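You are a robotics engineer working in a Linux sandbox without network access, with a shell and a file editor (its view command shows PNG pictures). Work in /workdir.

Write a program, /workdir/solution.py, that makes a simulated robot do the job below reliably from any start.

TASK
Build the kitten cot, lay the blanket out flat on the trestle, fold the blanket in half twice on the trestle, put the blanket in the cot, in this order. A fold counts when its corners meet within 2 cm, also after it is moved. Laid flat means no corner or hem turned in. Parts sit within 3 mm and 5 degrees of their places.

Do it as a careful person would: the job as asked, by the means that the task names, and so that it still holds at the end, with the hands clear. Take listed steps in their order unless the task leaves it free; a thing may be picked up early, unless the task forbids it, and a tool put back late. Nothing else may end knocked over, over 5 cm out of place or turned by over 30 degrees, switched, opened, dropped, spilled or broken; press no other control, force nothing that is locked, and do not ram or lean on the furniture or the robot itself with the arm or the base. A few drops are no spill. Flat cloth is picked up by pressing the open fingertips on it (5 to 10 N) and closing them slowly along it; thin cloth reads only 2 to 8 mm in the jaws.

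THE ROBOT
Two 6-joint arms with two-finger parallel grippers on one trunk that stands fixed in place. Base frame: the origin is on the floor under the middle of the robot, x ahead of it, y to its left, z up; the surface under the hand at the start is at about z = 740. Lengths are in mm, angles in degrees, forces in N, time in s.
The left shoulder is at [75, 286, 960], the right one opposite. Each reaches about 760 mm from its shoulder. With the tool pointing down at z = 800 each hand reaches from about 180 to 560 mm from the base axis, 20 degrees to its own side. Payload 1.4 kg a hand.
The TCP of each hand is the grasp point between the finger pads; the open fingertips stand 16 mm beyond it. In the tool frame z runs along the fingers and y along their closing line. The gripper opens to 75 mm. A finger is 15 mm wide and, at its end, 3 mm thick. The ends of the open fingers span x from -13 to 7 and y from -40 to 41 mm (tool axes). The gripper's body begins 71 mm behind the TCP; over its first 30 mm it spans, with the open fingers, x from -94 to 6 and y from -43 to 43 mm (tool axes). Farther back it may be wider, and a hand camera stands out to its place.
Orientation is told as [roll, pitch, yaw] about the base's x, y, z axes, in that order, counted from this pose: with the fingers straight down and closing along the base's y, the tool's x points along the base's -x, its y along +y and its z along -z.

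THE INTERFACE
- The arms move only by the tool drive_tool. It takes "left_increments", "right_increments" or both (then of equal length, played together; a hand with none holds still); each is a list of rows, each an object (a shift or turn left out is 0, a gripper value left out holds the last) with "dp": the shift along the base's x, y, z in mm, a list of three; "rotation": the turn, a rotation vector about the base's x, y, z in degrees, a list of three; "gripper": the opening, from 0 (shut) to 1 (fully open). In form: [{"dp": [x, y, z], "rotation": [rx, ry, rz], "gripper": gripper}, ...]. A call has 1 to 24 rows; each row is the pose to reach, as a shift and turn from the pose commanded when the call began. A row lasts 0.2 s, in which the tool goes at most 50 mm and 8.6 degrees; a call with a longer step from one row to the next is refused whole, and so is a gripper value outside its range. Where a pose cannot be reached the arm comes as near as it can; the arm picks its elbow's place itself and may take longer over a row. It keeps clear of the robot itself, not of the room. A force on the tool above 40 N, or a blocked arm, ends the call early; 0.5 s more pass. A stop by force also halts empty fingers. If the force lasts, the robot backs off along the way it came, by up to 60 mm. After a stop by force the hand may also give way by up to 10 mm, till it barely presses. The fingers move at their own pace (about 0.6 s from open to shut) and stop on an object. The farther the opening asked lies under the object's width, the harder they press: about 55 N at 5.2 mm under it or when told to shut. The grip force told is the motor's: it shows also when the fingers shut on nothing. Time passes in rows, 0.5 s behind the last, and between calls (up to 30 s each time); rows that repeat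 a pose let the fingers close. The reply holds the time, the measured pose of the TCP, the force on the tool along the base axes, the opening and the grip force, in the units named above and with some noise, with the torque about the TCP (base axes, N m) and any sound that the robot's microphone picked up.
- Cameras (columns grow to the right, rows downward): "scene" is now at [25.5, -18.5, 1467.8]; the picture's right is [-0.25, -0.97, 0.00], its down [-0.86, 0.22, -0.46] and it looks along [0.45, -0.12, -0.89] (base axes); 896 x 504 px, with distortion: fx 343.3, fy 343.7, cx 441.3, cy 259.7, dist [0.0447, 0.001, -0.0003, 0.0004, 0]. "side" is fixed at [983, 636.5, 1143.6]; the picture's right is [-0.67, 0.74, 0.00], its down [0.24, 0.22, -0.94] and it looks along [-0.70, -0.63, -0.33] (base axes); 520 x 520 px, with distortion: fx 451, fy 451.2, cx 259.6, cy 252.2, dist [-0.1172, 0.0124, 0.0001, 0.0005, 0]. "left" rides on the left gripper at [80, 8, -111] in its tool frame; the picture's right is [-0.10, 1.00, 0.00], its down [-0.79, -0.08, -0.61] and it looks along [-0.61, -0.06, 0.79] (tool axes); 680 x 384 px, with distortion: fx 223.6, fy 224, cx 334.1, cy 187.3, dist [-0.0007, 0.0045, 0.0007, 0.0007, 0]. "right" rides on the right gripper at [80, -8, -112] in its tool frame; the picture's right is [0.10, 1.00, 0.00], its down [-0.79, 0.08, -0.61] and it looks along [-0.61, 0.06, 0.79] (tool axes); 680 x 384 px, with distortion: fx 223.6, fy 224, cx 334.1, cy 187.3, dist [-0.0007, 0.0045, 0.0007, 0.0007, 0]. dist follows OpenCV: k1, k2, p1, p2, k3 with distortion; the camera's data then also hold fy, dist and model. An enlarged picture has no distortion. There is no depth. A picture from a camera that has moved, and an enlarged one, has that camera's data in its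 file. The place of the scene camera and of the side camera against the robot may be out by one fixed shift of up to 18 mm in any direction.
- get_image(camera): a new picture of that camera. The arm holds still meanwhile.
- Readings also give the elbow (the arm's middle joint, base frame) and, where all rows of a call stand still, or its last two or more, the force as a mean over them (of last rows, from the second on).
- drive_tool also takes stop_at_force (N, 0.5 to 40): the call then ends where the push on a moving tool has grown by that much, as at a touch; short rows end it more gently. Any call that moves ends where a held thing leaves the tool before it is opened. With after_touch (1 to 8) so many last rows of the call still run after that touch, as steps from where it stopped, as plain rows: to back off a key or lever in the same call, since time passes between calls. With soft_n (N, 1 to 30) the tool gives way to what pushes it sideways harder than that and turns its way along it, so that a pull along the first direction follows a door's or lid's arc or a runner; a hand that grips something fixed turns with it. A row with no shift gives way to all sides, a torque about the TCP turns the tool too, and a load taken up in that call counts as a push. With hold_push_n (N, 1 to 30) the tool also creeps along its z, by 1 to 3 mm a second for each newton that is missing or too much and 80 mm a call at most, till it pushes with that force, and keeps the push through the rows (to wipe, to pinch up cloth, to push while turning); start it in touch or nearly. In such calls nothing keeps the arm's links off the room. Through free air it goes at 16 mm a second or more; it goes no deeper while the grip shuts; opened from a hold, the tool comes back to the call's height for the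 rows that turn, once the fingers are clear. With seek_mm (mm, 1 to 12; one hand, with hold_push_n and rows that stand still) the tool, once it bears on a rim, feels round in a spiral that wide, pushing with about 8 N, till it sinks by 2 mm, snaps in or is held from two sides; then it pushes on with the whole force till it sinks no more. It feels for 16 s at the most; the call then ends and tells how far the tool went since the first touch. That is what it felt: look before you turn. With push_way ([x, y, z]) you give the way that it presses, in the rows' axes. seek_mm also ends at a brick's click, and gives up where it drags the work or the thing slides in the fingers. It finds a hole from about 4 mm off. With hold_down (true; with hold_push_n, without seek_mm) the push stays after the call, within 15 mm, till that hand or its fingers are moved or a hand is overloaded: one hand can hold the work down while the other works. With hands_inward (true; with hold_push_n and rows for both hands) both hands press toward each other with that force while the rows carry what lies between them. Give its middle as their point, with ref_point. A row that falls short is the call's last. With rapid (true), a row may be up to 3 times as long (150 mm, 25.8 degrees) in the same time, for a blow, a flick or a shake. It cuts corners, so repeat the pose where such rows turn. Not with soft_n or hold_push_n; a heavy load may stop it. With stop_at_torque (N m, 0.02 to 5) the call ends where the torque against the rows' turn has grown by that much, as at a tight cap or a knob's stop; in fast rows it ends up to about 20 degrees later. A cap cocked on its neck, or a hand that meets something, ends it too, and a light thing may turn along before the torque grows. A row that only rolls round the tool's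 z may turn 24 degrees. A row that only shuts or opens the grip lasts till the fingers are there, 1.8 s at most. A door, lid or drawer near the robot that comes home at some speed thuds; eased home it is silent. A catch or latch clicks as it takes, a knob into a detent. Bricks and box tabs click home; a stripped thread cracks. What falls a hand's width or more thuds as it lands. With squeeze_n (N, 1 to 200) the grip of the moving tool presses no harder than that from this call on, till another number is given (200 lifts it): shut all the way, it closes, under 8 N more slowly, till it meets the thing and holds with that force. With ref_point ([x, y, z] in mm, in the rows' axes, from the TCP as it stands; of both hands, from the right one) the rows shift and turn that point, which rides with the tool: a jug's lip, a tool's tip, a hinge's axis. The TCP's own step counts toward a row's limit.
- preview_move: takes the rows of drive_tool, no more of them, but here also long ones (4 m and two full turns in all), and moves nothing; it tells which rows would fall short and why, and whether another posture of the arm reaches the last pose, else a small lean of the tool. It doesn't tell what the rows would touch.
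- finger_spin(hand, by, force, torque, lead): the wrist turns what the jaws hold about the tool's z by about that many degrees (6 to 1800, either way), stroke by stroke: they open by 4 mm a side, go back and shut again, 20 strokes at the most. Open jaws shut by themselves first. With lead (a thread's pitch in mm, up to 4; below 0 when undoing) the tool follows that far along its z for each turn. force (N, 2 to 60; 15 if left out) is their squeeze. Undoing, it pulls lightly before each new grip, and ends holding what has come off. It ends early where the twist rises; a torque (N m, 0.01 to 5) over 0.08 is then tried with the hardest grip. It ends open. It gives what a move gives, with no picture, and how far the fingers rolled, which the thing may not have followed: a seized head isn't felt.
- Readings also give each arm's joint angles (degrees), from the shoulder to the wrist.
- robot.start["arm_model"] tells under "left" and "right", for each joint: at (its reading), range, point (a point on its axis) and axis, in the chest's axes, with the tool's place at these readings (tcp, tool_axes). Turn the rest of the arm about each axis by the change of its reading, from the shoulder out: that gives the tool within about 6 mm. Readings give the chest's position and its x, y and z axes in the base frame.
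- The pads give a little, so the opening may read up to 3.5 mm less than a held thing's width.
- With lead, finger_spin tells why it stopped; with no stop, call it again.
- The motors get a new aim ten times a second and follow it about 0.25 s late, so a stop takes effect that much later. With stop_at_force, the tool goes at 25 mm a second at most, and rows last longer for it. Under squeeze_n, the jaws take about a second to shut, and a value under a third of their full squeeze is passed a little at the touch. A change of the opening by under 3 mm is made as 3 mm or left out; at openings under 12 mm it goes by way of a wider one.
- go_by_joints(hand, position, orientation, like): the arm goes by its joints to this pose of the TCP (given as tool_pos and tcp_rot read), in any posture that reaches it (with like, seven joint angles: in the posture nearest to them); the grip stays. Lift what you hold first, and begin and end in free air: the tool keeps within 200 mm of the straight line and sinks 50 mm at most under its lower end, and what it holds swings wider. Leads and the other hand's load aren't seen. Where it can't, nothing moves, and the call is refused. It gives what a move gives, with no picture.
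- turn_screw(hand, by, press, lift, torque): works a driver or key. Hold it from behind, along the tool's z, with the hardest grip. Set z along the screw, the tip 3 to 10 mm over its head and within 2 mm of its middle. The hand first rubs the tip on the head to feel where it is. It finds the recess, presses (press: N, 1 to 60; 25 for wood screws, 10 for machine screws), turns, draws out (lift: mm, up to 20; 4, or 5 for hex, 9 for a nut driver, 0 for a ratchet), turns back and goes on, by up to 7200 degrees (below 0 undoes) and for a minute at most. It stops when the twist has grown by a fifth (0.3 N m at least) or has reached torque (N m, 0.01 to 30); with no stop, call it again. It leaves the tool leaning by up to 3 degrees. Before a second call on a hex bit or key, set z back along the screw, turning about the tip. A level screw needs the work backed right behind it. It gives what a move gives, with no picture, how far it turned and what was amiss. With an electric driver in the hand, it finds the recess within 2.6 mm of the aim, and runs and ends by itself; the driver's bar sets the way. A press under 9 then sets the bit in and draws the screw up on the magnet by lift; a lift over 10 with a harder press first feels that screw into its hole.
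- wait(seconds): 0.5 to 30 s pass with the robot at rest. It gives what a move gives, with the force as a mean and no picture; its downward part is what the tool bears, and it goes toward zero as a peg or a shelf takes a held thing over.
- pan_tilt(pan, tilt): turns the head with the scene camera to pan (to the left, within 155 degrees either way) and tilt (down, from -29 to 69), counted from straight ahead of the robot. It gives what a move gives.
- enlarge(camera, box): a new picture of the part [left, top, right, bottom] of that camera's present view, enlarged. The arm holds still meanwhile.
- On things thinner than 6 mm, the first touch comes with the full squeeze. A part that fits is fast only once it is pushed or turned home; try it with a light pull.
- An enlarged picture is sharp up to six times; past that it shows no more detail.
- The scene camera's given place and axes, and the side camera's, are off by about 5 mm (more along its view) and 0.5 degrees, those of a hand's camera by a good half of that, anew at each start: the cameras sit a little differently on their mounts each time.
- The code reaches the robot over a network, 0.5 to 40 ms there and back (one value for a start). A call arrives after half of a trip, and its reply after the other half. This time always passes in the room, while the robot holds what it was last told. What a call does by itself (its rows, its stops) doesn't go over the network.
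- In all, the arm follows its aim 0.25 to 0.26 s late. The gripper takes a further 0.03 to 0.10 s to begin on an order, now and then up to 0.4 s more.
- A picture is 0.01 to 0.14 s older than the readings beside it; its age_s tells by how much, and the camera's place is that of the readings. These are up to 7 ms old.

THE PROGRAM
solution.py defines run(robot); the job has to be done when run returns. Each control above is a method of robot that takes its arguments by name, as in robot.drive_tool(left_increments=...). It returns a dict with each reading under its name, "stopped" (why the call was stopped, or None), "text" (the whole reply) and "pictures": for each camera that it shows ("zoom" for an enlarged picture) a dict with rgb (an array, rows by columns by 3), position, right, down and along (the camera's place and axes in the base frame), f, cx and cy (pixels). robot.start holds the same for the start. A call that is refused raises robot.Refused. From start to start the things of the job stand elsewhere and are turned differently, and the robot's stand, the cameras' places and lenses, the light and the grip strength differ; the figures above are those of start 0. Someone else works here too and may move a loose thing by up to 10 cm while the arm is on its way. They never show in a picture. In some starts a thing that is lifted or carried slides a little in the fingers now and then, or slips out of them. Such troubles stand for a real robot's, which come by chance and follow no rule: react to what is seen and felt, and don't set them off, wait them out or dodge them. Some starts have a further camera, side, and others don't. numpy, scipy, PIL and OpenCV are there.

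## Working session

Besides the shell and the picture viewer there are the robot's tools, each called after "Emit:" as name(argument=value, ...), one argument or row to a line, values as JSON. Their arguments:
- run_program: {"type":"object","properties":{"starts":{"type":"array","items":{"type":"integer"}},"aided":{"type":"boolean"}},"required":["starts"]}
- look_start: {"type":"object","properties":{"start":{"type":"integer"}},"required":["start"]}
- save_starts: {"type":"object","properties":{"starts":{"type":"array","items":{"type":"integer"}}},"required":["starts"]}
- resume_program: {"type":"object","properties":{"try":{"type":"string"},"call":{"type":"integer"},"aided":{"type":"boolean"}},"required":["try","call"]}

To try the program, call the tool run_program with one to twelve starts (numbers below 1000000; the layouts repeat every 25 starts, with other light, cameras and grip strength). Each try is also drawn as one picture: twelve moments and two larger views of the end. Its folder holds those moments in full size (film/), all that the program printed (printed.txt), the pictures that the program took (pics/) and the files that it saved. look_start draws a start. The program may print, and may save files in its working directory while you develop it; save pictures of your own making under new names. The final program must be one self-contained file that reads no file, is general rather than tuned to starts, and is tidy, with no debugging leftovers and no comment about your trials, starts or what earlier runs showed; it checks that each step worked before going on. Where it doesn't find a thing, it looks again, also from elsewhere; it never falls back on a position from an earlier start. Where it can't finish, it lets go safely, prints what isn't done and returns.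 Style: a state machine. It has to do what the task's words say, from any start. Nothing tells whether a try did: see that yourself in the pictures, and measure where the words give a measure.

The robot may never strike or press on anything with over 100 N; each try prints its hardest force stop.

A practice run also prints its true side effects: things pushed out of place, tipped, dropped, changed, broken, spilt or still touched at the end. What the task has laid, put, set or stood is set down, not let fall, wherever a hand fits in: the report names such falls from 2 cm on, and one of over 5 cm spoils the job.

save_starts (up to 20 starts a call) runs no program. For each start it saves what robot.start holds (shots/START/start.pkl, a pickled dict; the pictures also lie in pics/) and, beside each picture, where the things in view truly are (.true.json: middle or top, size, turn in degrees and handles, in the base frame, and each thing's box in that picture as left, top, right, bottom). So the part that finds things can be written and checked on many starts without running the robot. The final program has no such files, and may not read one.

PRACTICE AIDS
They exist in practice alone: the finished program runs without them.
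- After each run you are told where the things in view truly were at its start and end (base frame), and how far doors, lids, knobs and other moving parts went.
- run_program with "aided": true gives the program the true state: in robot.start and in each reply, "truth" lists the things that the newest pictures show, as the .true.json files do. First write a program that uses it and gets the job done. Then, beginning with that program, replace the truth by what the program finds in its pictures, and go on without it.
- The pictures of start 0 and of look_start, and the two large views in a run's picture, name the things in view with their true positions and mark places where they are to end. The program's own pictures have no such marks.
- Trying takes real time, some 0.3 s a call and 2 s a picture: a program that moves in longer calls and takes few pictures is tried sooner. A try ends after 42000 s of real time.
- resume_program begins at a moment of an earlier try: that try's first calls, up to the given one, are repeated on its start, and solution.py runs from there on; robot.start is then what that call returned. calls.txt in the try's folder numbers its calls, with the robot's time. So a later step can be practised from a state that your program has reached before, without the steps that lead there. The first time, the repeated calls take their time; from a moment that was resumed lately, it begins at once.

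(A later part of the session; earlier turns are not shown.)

```bash
cd /workdir && cat solution.py && wc -l src/*.py dev/*.py && cat dev/exp.py
```

```text
import sys; sys.path.insert(0,'/workdir/dev')
from exp import *
@guard
def run(robot):
    log('BEGIN',time.ctime())
    g,sc,b,c,home=resumed(robot,'019',1)
    o,R=state(c,'STATE')
    stroke(c,'right',true_corners()[0]+(35,50,0),np.array([0,-16.,0])); o,R=state(c,'FOLD stroke')
    for f in (move2,move1,move1):
        try: f(c,o,R)
        except Trouble as e: why(e); c.put_down()
        o,R=state(c,'FOLD '+f.__name__)
    log('END',time.ctime())
   203 src/a_base.py
   220 src/b_shapes.py
    81 src/c_room.py
   245 src/d_rig.py
   400 src/e_survey.py
   100 src/f_reach.py
   388 src/g_build.py
   267 src/h_cloth.py
    14 src/i_job.py
   100 dev/exp.py
    36 dev/layouts.py
   184 dev/lib.py
    27 dev/mk_fits.py
    12 dev/mos.py
    22 dev/off_build.py
    23 dev/off_cloth.py
    11 dev/pics.py
    13 dev/pstat.py
    24 dev/room2.py
    12 dev/sheet.py
    33 dev/t_fits.py
  2415 total
from lib import *
def rectangle(c,o):
    pts=c.local(o.points); box=cv2.boxPoints(cv2.minAreaRect(pts[:,:2].astype(np.float32))).astype(float)
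    box=np.array([max(box,key=lambda p:p@toward(a)[:2]) for a in (-135,-45,45,135)]); lines=[]
    for a,b in zip(box,np.roll(box,-1,0)):
        u=unit(b-a); s=(pts[:,:2]-a)@u; d=(pts[:,:2]-a)@[-u[1],u[0]]; k=(d<40)&(s>30)&(s<norm(b-a)-30)
        v=cv2.fitLine(pts[k,:2].astype(np.float32),cv2.DIST_HUBER,0,0.01,0.01).ravel(); n=np.array([-v[1],v[0]]); lines.append((n,n@v[2:]))
    return np.array([c.at(*np.linalg.solve([lines[i-1][0],lines[i][0]],[lines[i-1][1],lines[i][1]])) for i in range(4)])
def gfold(c,R,low=16):
    ends={'right':(R[1],R[0]),'left':(R[2],R[3])}
    for a in range(3):
        nips={h:corner_nip(f,c.way(-135*SIDE[h])).facing(c.way()) for h,(f,n) in ends.items()}
        if c.pinch({h:n for h,n in nips.items() if h not in c.flips}): break
    else: raise Trouble('miss')
    st={}
    for h,(f,n) in ends.items():
        G=nips[h].point; T=at_height(n,740)+P['depth']*toward(c.way(-45*SIDE[h])); L=norm(G-T)
        st[h]=[Station(G+s*(T-G)+(low*s+0.88*L*min(s,1-s,.45))*EZ+4*toward(c.way(90*SIDE[h]))*(s<1),c.way(SIDE[h]*40*(1-2*s)),15*(s>.8),(0.3,.3,.3),opening=20,margin=4) for s in (.2,.45,.55,.8,.92,1)]
    paths=c.plan(st,c.flips)[0]; g=c.rig
    g.move({h:p[:-1] for h,p in paths.items()},pace=0.4); g.move({h:p[-1] for h,p in paths.items()},pace=0.3,bias=g.sag(HANDS)); g.settle(HANDS,4,1)
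    trace('laid',[(tip(g.pose(h))-st[h][-1].point) for h in HANDS],hands=['left','right'])
    c.let_go({h:c.way(135*SIDE[h]) for h in HANDS})
def hfold(c,R,sideways,w=22,inset=22,low=14):
    if sideways:
        far='right' if c.spot[1,3]<50 else 'left'
        pts={far:(R[1]+R[2])/2,OTHER[far]:(R[0]+R[3])/2}; L=norm(R[3]-R[0])/2; place=c.spot@frame(turn(EZ,90),(0,L/2+30,0)); sg={far:-1,OTHER[far]:1}
    else:
        pts={'right':(R[0]+R[1])/2,'left':(R[2]+R[3])/2}; L=norm(R[1]-R[0])/2; place=c.spot@shift(L/2,c.local(R.mean(0))[1],0); sg=SIDE
    way=heading(place[:3,0]); span=norm(pts['left']-pts['right'])-2*inset
    nips={h:Nip(p+inset*unit(pts[OTHER[h]]-p),heading(pts['left']-pts['right'])+90,w,w,(3,.5,4)).facing(way) for h,p in pts.items()}
    for a in range(3):
        if c.pinch({h:n for h,n in nips.items() if h not in c.flips}): break
    else: raise Trouble('miss')
    c.carry({h:[Station(n.point+(L+25)*EZ+5*unit(pts[h]-pts[OTHER[h]]),n.closing)] for h,n in nips.items()},pace=0.4)
    trace('hanging',hands=['side','scene'])
    c.lay(place,{h:sg[h]*(span+8)/2 for h in HANDS},L-w,L+15,0,low)
    wipe=P['wipe']; P['wipe']=-10; c.let_go({h:way+180 for h in HANDS}); P['wipe']=wipe
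def report(c,tag):
    o=c.look(); R=rectangle(c,o); C=np.array(SPY[0].T['blanket']['own_corners'],float)
    log(tag,norm(np.roll(R,-1,0)-R).astype(int),[(i,j,(C[i]-C[j]).astype(int).tolist()) for i in range(4) for j in range(i) if norm(C[i]-C[j])<120]); return R
def take(c,nips):
    for a in range(3):
        if c.pinch({h:n for h,n in nips.items() if h not in c.flips}): return
    raise Trouble('miss')
def corner(o,way): return max(o.tips(),key=lambda t:t.point@toward(way)).point
def come_down(c,way,sg,T,half,low):
    """way: heading from the targets to the crease"""
    g=c.rig
    st={h:[Station(at_height(T[h],740)+s*half*toward(way)+(low+s*half*.75)*EZ,way-sg[h]*40*(1-s),15*(s<.3),(.3,.3,.3),opening=20,margin=4) for s in (.8,.45,.15,0)] for h in HANDS}
    paths=c.plan(st,c.flips)[0]
    g.move({h:p[:-1] for h,p in paths.items()},pace=0.4); g.move({h:p[-1] for h,p in paths.items()},pace=0.3,bias=g.sag(HANDS,.7)); g.settle(HANDS,5,1)
    trace('laid',[(tip(g.pose(h)).astype(int),(tip(g.pose(h))-st[h][-1].point).astype(int),g.goal[h][:3,2]) for h in HANDS],hands=['left','right'])
    c.let_go({h:way+135*sg[h] for h in HANDS})
def layfold(c,R,off=22,low=16):
    take(c,{h:corner_nip(p,c.way(-45*SIDE[h])) for h,p in (('right',R[0]),('left',R[3]))})
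    span=c.stretch()+P['tension']; g=c.rig; x0=-SHORT/2+15
    course=[(0,SHORT+35)]+[trailing(SHORT,l) for l in (15,70,140,200)]; course+=[(course[-1][0]+55,course[-1][1])]
    paths=c.plan(c.line([(x0+r,span,u) for r,u in course]),c.flips)[0]
    g.move({h:p[0] for h,p in paths.items()},pace=0.3); g.stay(HANDS,bias=g.sag(HANDS,.5),rows=4); trace('hanging',[tip(g.pose(h)).astype(int) for h in HANDS],hands=['side','scene'])
    g.move({h:p[1:] for h,p in paths.items()},pace=0.4)
    o=c.look(); T={h:corner(o,c.way(155*SIDE[h]))+off*toward(c.way(-45*SIDE[h])) for h in HANDS}
    come_down(c,c.way(),SIDE,T,SHORT/2,low)
def sidefold(c,R,off=22,low=26,near='right'):
    far=OTHER[near]; way=c.way(90); sg={near:1,far:-1}; g=c.rig
    nips={h:corner_nip(p,c.way(a),2).facing(way) for h,p,a in ((near,R[3],-45),(far,R[2],-135))}; take(c,nips)
    mid=(R[2]+R[3])/2; half=norm(R[2]-R[3])/2-14; pull=max(-235-R[1][1],0); u=unit((R[0]+R[1])/2-mid)
    def go(course): c.carry({h:[Station(at_height(mid,740+up)+r*u+sg[h]*half*toward(way+90),way) for r,up in course] for h in HANDS},pace=.4)
    h=np.interp(pull+30,[0,50,100,200,290],[80,160,220,320,400]); go([(15,100),(30,h)]); go([(170+min(pull,100)*-1,230)] if pull>60 else [(200-pull,230)])
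    trace('hanging',pull,hands=['side','scene'])
    o=c.look(); T={near:corner(o,c.way(-115))+off*toward(c.way(45)),far:corner(o,c.way(-65))+off*toward(c.way(135))}
    come_down(c,way,sg,T,250,low)
def resumed(robot,run,which):
    d=f'/workdir/runs/{run}_start{start_no()}'; return restore(robot,sorted(glob.glob(d+'/cp*.pkl'),key=lambda f:int(f.split('cp')[1][:-4]))[which])
def true_corners(): return np.array(SPY[0].T['blanket']['own_corners'],float)
def state(c,tag):
    o=c.look(); R=rectangle(c,o); C=true_corners()
    log(tag,norm(np.roll(R,-1,0)-R).astype(int),(C-at_height(C.mean(0),740)).astype(int).tolist(),'max',int(max(norm((a-b)[:2]) for a in C for b in C))); return o,R
def stroke(c,h,p,d,press=3,z=14):
    g=c.rig; p=at_height(p,740)
    path=c.plan({h:[Station(p+80*EZ,heading(d)+90,care=(.1,.3,.3)),Station(p+z*EZ,heading(d)+90,care=(.1,.7,.7),margin=2)]})[0][h]
    g.travel({h:path[0]},c.scene.boxes(),{h:0},more=True); g.move({h:shift(20*EZ)@path[1]}); g.move({h:path[1]},bias=g.sag([h]),more=True); free=g.bias[h]
    g.stay([h],bias={h:g.lean(h,-press*EZ)},rows=2); a=tip(g.pose(h))
    for i in range(4):
        left=d-(tip(g.pose(h))-a)*(1,1,0)
        if norm(left)<3: break
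        g.move({h:shift(left)@g.goal[h]},pace=.2)
    trace('stroke',i,a,tip(g.pose(h))-a,hands=[h])
    g.move({h:shift(tip(g.pose(h))-tip(g.goal[h]))@g.goal[h]},more=True); g.move({h:shift(60*EZ)@g.goal[h]},bias={h:free})
def move2(c,o,R):
    way=c.way(90); sg={'left':1,'right':-1}; g=c.rig
    nips={h:corner_nip(corner(o,c.way(a+180)),c.way(a),4).facing(way) for h,a in (('left',45),('right',135))}; take(c,nips)
    mid=(R[0]+R[1])/2; half=norm(R[0]-R[1])/2-18
    c.carry({h:[Station(at_height(mid,740+up)+r*toward(way)+sg[h]*half*toward(way+90),way) for r,up in ((20,120),(150,290))] for h in HANDS},pace=.4)
    trace('hanging',hands=['side','scene'])
    c.lay(frame(turn(EZ,way),at_height(mid,740)+290*toward(way)),{h:sg[h]*half for h in HANDS},240,270,30,26); c.let_go({h:way+135*sg[h] for h in HANDS})
def move1(c,o,R):
    h='right'; way=c.way(52); p=at_height(corner(o,c.way(-135)),740); take(c,{h:corner_nip(p,c.way(45),4)})
    c.carry({h:[Station(p+r*toward(way)+up*EZ,way) for r,up in ((40,150),(200,350))]},pace=.4)
    trace('hanging',hands=['side','scene'])
    c.lay(frame(turn(EZ,way),p+370*toward(way)),{h:0},295,345,0,26); c.let_go({h:way+180})
```

```bash
cd /workdir && cat src/h_cloth.py src/i_job.py
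```

```text
# ---------------------------------------------------------------- handling the blanket

LONG, SHORT = 520.0, 380.0
DIAGONAL = np.hypot(LONG, SHORT)
HEM = np.r_[block((-SHORT / 2, SHORT / 2), np.linspace(-LONG / 2, LONG / 2, 19), [0]),
            block(np.linspace(-SHORT / 2, SHORT / 2, 14), (-LONG / 2, -LONG / 3, LONG / 3, LONG / 2), [0])]
P = dict(depth=44, clear=16, press=8, follow=0.5, wipe=0, tension=12, nod=5)


def trailing(length, laid, friction=0.3):
    """How far beyond a cloth's free end, and how high, it is held so that a part of it lies taut."""
    pull, hanging = friction * laid + 1e-3, length - laid
    return laid + pull * np.arcsinh(hanging / pull), np.hypot(hanging, pull) - pull


class Nip:
    """Where the fingers are to meet on the cloth, and from how far before and beyond that point along a heading."""

    def __init__(self, point, closing, before, beyond=0.0, care=(1, 0.7, 4), nod=0.0):
        self.point, self.closing, self.care, self.nod = at_height(point, TABLE_Z), closing, care, nod
        self.opening, self.back = before + beyond, (before - beyond) / 2

    def facing(self, way):
        """Counts the closing line from that end which is nearer to a heading, so that the cloth isn't twisted."""
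        if abs(wrap(self.closing - way)) > 90:
            self.closing, self.back, self.nod = self.closing + 180, -self.back, -self.nod
        return self


def corner_nip(point, inward, layers=1):
    return Nip(point + P["depth"] * toward(inward), inward, P["depth"] + P["clear"], nod=P["nod"] * (layers - 1))


class Cloth:
    """Pinches, carries and lays the blanket."""

    def __init__(self, rig, scene):
        self.rig, self.scene = rig, scene
        self.flips, self.spot, self.run_up = {}, None, 0.0

    def at(self, away, left, up=0.0):
        return apply(self.spot, (away, left, up))

    def local(self, points):
        return apply(inverse(self.spot), points)

    def way(self, degrees=0.0):
        return heading(self.spot[:3, 0]) + degrees

    def choose_spot(self, cot):
        """Picks the place for the flat blanket: clear of the edges and of the things, in sight and near."""
        scene, eye = self.scene, self.rig.view.eye
        spots = scene.table @ np.concatenate([frame(turn(EZ, yaw), block(np.arange(-190, -60, 6), np.arange(-130, 150, 8), [0]))
                                              for yaw in range(-12, 13, 3)])
        points = apply(spots, HEM)
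        things = scene.boxes("table", "blanket", "cot", *scene.seated) + Boxes([(cot, np.concatenate(COT))])
        edges = (scene.table_size / 2 + 5 - np.abs(apply(inverse(scene.table), points)[..., :2])).min(-1)
        over_beam = eye + (points - eye) * (eye[2] - 899) / (eye[2] - TABLE_Z)
        room = np.minimum.reduce([edges, things.distance(points + 10 * EZ), BODY.distance(over_beam - 30 * EZ) + 5]).min(1)
        scores = np.minimum(room, 22 + room / 4) - 0.15 * norm(spots[:, :2, 3] - (250, 0))
        self.spot = spots[np.argmax(scores)]
        self.run_up = max(far for far in range(0, 51, 5)
                          if not far or things.distance(apply(self.spot, HEM[HEM[:, 0] > 150] + (far, 0, 10))).min() > 3)
        trace("spot", self.spot[:3, 3], self.way(), room[np.argmax(scores)], self.run_up)

    def look(self):
        region = apply(self.spot, HEM * (1.1, 1.1, 1))
        self.scene.expect_blanket(region)
        self.scene.step_aside([hand for hand in HANDS if hand not in self.flips], region)
        outline = self.scene.find_blanket()
        trace("blanket", outline.area / LONG / SHORT, outline=outline)
        return outline

    def plan(self, stations, flips=None):
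        paths, flips, cost = plan_paths(self.rig, stations, self.scene.boxes("table", "blanket"), flips,
                                        any(hand not in stations for hand in self.flips))
        if not np.isfinite(cost):
            raise Trouble("the blanket is out of reach")
        for hand in paths:
            if OTHER[hand] not in {**paths, **self.flips}:
                self.scene.make_way(hand, paths[hand])
        return paths, flips

    def pinch(self, nips, later=None):
        """Presses the open fingertips on the cloth, closes them slowly and lifts; later are stations to go on to."""
        rig, stations = self.rig, {}
        for hand, nip in nips.items():
            stations[hand] = [Station(nip.point + 85 * EZ, nip.closing, 0, (0.4, 0.2, 0.4), FREE, nip.opening, 6, nip.back),
                              Station(nip.point + 2 * EZ, nip.closing, nip.nod, nip.care, pinching(nip.nod), nip.opening, 2, nip.back, 0)]
            stations[hand] += later[hand] if later else []
        paths, flips = self.plan(stations)
        downs = {hand: path[1] for hand, path in paths.items()}
        shut = {hand: shift(P["follow"] * (nips[hand].point - tip(pose))) @ pose for hand, pose in downs.items()}
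        rig.travel({hand: path[0] for hand, path in paths.items()}, self.scene.boxes(),
                   {hand: nip.opening for hand, nip in nips.items()}, more=True)
        rig.move({hand: shift(22 * EZ) @ pose for hand, pose in downs.items()})
        rig.move(downs, bias=rig.sag(nips), more=True)
        free = {hand: rig.bias[hand] for hand in nips}
        rig.stay(nips, bias={hand: rig.lean(hand, -P["press"] * EZ) for hand in nips}, rows=2)
        trace("pressed", [(tip(rig.pose(h)) - tip(rig.goal[h]), rig.goal[h][:3, 2]) for h in nips])
        with contextlib.suppress(Stopped):
            rig.move(shut, {hand: (nip.opening, 0) for hand, nip in nips.items()}, rows=9, more=True)
            rig.stay(nips, rows=2, more=True)
            rig.move({hand: shift(45 * EZ) @ pose for hand, pose in shut.items()}, bias=free, pace=0.5)
        trace("pinched", list(P.values()), [(h[0], rig.gap(h), (tip(rig.pose(h)) - nips[h].point).astype(int)) for h in nips], grips=(rig, nips))
        self.flips.update({hand: flips[hand] for hand in nips if 0.8 < rig.gap(hand) < 35 and not rig.opening[hand]})
        return all(hand in self.flips for hand in nips)

    def carry(self, stations, **options):
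        self.rig.move(self.plan(stations, self.flips)[0], **options)
        if not options.get("more") and any(self.rig.gap(hand) < 0.8 for hand in stations):
            raise Trouble("the blanket slipped out")

    def line(self, course, **options):
        """Stations for both hands from rows of (away, span, up)."""
        return {hand: [Station(self.at(away, SIDE[hand] * span / 2, up), self.way(), **options)
                       for away, span, up in course] for hand in HANDS}

    def span(self):
        return norm(tip(self.rig.pose("left")) - tip(self.rig.pose("right")))

    def stretch(self):
        """Lifts the blanket and parts the hands until it is taut between them; gives their distance."""
        rig = self.rig
        self.carry(self.line([(60, max(self.span(), 350), 420)]), pace=0.6)
        while True:
            across = tip(rig.goal["left"]) - tip(rig.goal["right"])
            if norm(across) > min(self.span() + 22, DIAGONAL):
                trace("taut", norm(across), self.span())
                return self.span()
            rig.move({hand: shift(20 * SIDE[hand] * unit(across)) @ rig.goal[hand] for hand in HANDS})

    def lay(self, place, ends, hanging, run, splay=30, low=10):
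        """Lands the hanging cloth's hem at a place and draws the hands back from there, so far at most.

        ends tells how far to the left each hand is.
        """
        course = [(0, hanging + 25)] + [trailing(hanging, share * hanging) for share in (0.04, 0.2, 0.4, 0.6, 0.75)]
        course = [(back, up) for back, up in course if back < run] + [(run, low)] * int(run > hanging - 15)
        stations = {hand: [Station(apply(place, (-back, left, up)), heading(place[:3, 0]) - splay * np.sign(left) * (up < 100),
                                   15 * (up < 100), (0.3, 0.3, 0.3), opening=20, margin=12 if up > 100 else 4)
                           for back, up in course] for hand, left in ends.items()}
        paths = self.plan(stations, self.flips)[0]
        self.rig.move({hand: path[0] for hand, path in paths.items()}, pace=0.3)
        self.rig.stay(paths, bias=self.rig.sag(paths, 0.7), rows=4, more=True)
        self.rig.move({hand: path[1:] for hand, path in paths.items()}, pace=0.45)
        trace("laid", [tip(self.rig.pose(h)).astype(int) for h in HANDS], hands=["left", "right"])

    def let_go(self, outward):
        """Opens hands and strokes the cloth out with them, each toward a heading."""
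        rig, stations = self.rig, {}
        flips = {hand: self.flips[hand] for hand in outward}
        for hand, way in outward.items():
            closing, point = heading(rig.goal[hand][:3, 1]) + 180 * flips[hand], tip(rig.goal[hand])
            stations[hand] = [Station(point + out * toward(way) + up * EZ, closing, care=(0.4, 0.15, 0.15), opening=30, margin=2)
                              for out, up in ((15 + P["wipe"], 0), (15 + P["wipe"], 45), (10, 110))]
        paths = self.plan(stations, flips)[0]
        rig.move({hand: shift(10 * toward(way)) @ rig.goal[hand] for hand, way in outward.items()},
                 dict.fromkeys(outward, 30), rows=4, more=True)
        self.flips = {hand: flip for hand, flip in self.flips.items() if hand not in outward}
        rig.move(paths, pace=0.5)

    def put_down(self):
        """Lowers what the hands still hold of the blanket onto the trestle."""
        self.flips = {hand: flip for hand, flip in self.flips.items() if 0.8 < self.rig.gap(hand) < 35}
        if self.flips:
            height = max(tip(self.rig.goal[hand])[2] for hand in self.flips) - TABLE_Z
            stations = self.line([(20, 260, height), (-90, 260, 40)])
            self.carry({hand: stations[hand] for hand in self.flips}, pace=0.5, more=True)
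            self.let_go({hand: self.way(90 * SIDE[hand]) for hand in self.flips})

    def grab(self, tips):
        """Pinches up a tip of the outline with each hand named; after a miss it looks where that tip has got to."""
        for attempt in range(3):
            if attempt:
                seen = self.look().tips()
                tips = {hand: min(seen, key=lambda t: norm(t.point - old.point) - 40 * t.score)
                        for hand, old in tips.items() if hand not in self.flips}
            vary()
            if self.pinch({hand: corner_nip(t.point, t.inward).facing(self.way()) for hand, t in tips.items()},
                          self.line([(100, LONG, 400)])):
                return
        raise Trouble("the fingers got no hold of the blanket")


class Spreader:
    """Lays the blanket out flat."""

    def __init__(self, cloth):
        self.cloth, self.rig, self.trust = cloth, cloth.rig, {}

    def take(self, tips):
        self.cloth.grab(tips)
        self.trust.update({hand: t.score for hand, t in tips.items()})

    def take_by_the_tail(self, outline):
        """Hangs the blanket from one hand and draws it aside, so that the other gets its lowest corner."""
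        cloth = self.cloth
        best = max(outline.tips(), key=lambda t: norm(t.point - outline.points.mean(0)) + 200 * (t.score > 0.6)
                   + 3 * min(t.point[0] - 225, 0))
        hand = "right" if cloth.local(best.point)[1] < 100 else "left"
        side = -SIDE[hand]
        self.take({hand: best})
        start = at_height((best.point + cloth.at(-50, 150 * side)) / 2, TABLE_Z + 300)
        for points, pace in (([start, cloth.at(-80, 150 * side, 520), cloth.at(-80, 150 * side, 670)], 0.6),
                             ([cloth.at(-70, 140 * side, 630), cloth.at(0, -115 * side, 380), cloth.at(30, -290 * side, 370)], 0.4)):
            cloth.carry({hand: [Station(point, cloth.way(), care=(0.1, 0.15, 0.15)) for point in points]}, pace=pace)
        self.take({OTHER[hand]: max(cloth.look().tips(), key=lambda t: t.point @ toward(cloth.way(100 * side)) + 80 * t.score)})

    def long_edge(self, tips):
        """The two tips, by hand, that look most like the ends of a long edge; None if no two do."""
        pairs = [(a, b) for a, b in itertools.permutations(tips, 2) if min(a.score, b.score) > 0.25
                 and LONG - 70 < norm(a.point - b.point) < LONG + 25 and (a.point - b.point) @ self.cloth.spot[:3, 1] > 300]
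        return dict(zip(HANDS, max(pairs, key=lambda pair: sum(t.score + self.cloth.local(t.point)[0] / 600 for t in pair)))) if pairs else None

    def lay_out(self):
        """Lays the blanket down from both hands; trades a hold for a free corner until they have a long edge."""
        cloth, rig = self.cloth, self.rig
        outward = {hand: cloth.way(135 * SIDE[hand]) for hand in HANDS}
        for _ in range(4):
            span = cloth.stretch()
            hanging = min(LONG * SHORT / (span + 30), LONG) - 5
            cloth.lay(cloth.spot @ shift(SHORT / 2 + cloth.run_up, 0, 0),
                      {hand: SIDE[hand] * min(span + P["tension"], LONG + 20) / 2 for hand in HANDS},
                      hanging, min(SHORT + cloth.run_up - 15, hanging + 60))
            holds = {hand: tip(rig.pose(hand)) for hand in HANDS}
            tips = [t for t in cloth.look().tips() if (t.point - holds["left"]) @ cloth.spot[:3, 0] > 150]
            if not tips or self.long_edge(tips):
                break
            kept, corner = min(itertools.product(HANDS, tips), key=lambda choice: (
                min(abs(norm(choice[1].point - holds[choice[0]]) + 30 - LONG) / 100, 1)
                - 1.5 * min(self.trust[choice[0]] / 0.5, 1) - 3 * min(choice[1].score / 0.5, 1)))
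            trace("trade", kept, self.trust, corner.point, corner.score, norm(corner.point - holds[kept]))
            cloth.let_go({OTHER[kept]: outward[OTHER[kept]]})
            self.trust[kept] *= 0.5
            self.take({OTHER[kept]: corner})
        else:
            raise Trouble("no long edge of the blanket was found")
        cloth.let_go(outward)

    def corners(self, outline):
        """The outline's outermost tips, counter-clockwise from the near right one."""
        return [max(outline.tips(), key=lambda t: t.point @ toward(self.cloth.way(angle)) + 30 * t.score)
                for angle in (-135, -45, 45, 135)]

    def is_flat(self, outline):
        tips = self.corners(outline)
        points = np.array([t.point for t in tips])
        sides = np.roll(points, -1, 0) - points
        dents = np.abs(np.cross(unit(sides), outline.points[:, None] - points)[..., 2]).min(1)
        trace("flat", norm(sides), dents.max(), np.array([t.score for t in tips]))
        return (norm(sides) > np.tile((SHORT, LONG), 2) - 25).all() and dents.max() < 20 and min(t.score for t in tips) > 0.3

    def spread(self):
        """One round of laying the blanket out; tells whether it already lay flat."""
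        outline = self.cloth.look()
        if self.is_flat(outline):
            return True
        edge = self.long_edge(outline.tips())
        if edge:
            self.take(edge)
        else:
            self.take_by_the_tail(outline)
        self.lay_out()
        return False


def make_room(scene, builder, cloth, home):
    aside = shift(-100 * scene.table[:3, 1]) @ home
    cloth.choose_spot(aside)
    spot = Boxes([(cloth.spot, np.r_[HEM - 500 * EZ, HEM + 500 * EZ])])

    def crowded(cot):
        return max(min(45, spot.distance(apply(aside, COT_RIM)).min()) - spot.distance(apply(cot, COT_RIM)).min(), 0)

    for allowed in (8, 12, 20):
        if crowded(scene.cot) > allowed:
            builder.drag_cot(lambda cot: crowded(cot) / 5 + norm(apply(cot, FEET) - apply(home, FEET)).max() / 60, 4000)
    cloth.choose_spot(scene.cot)
```

Emit:
resume_program(
  try="019_start1",
  call=123,
  aided=true,
)

```text
start 1: the program ran to its end; ended at 350 s after 49 calls; force stops 1, the hardest at 40 N; side effects: none; picture: runs/021_start1/film.png
truly, at the start (base frame, mm): headboard middle [470.0, 336.0, 820.0], turned 25.0 degrees; footboard middle [492.0, 290.0, 781.0], turned 25.0 degrees; blanket middle [458.0, -65.0, 763.0], its own corners [[430.0, 16.0, 743.0], [577.0, 16.0, 752.0], [407.0, -172.0, 749.0], [282.0, -104.0, 743.0]], 25% lying open; trestle top [580.0, -50.0, 740.0], turned -90.0 degrees; cot top [435.0, -470.0, 768.0], turned -90.0 degrees; board rack middle [481.0, 313.0, 753.0], turned 25.0 degrees; kitten cot middle [435.0, -470.0, 782.0], turned -90.0 degrees
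truly, at the end (base frame, mm): headboard middle [470.0, 336.0, 820.0], turned 25.0 degrees; footboard middle [492.0, 290.0, 781.0], turned 25.0 degrees; blanket middle [388.0, -140.0, 756.0], its own corners [[268.0, -235.0, 746.0], [287.0, -264.0, 749.0], [307.0, -261.0, 749.0], [311.0, -258.0, 743.0]], 25% lying open; trestle top [580.0, -50.0, 740.0], turned -90.0 degrees; cot top [441.0, -517.0, 768.0], turned -91.0 degrees; kitten cot middle [441.0, -517.0, 782.0], turned -91.0 degrees
```

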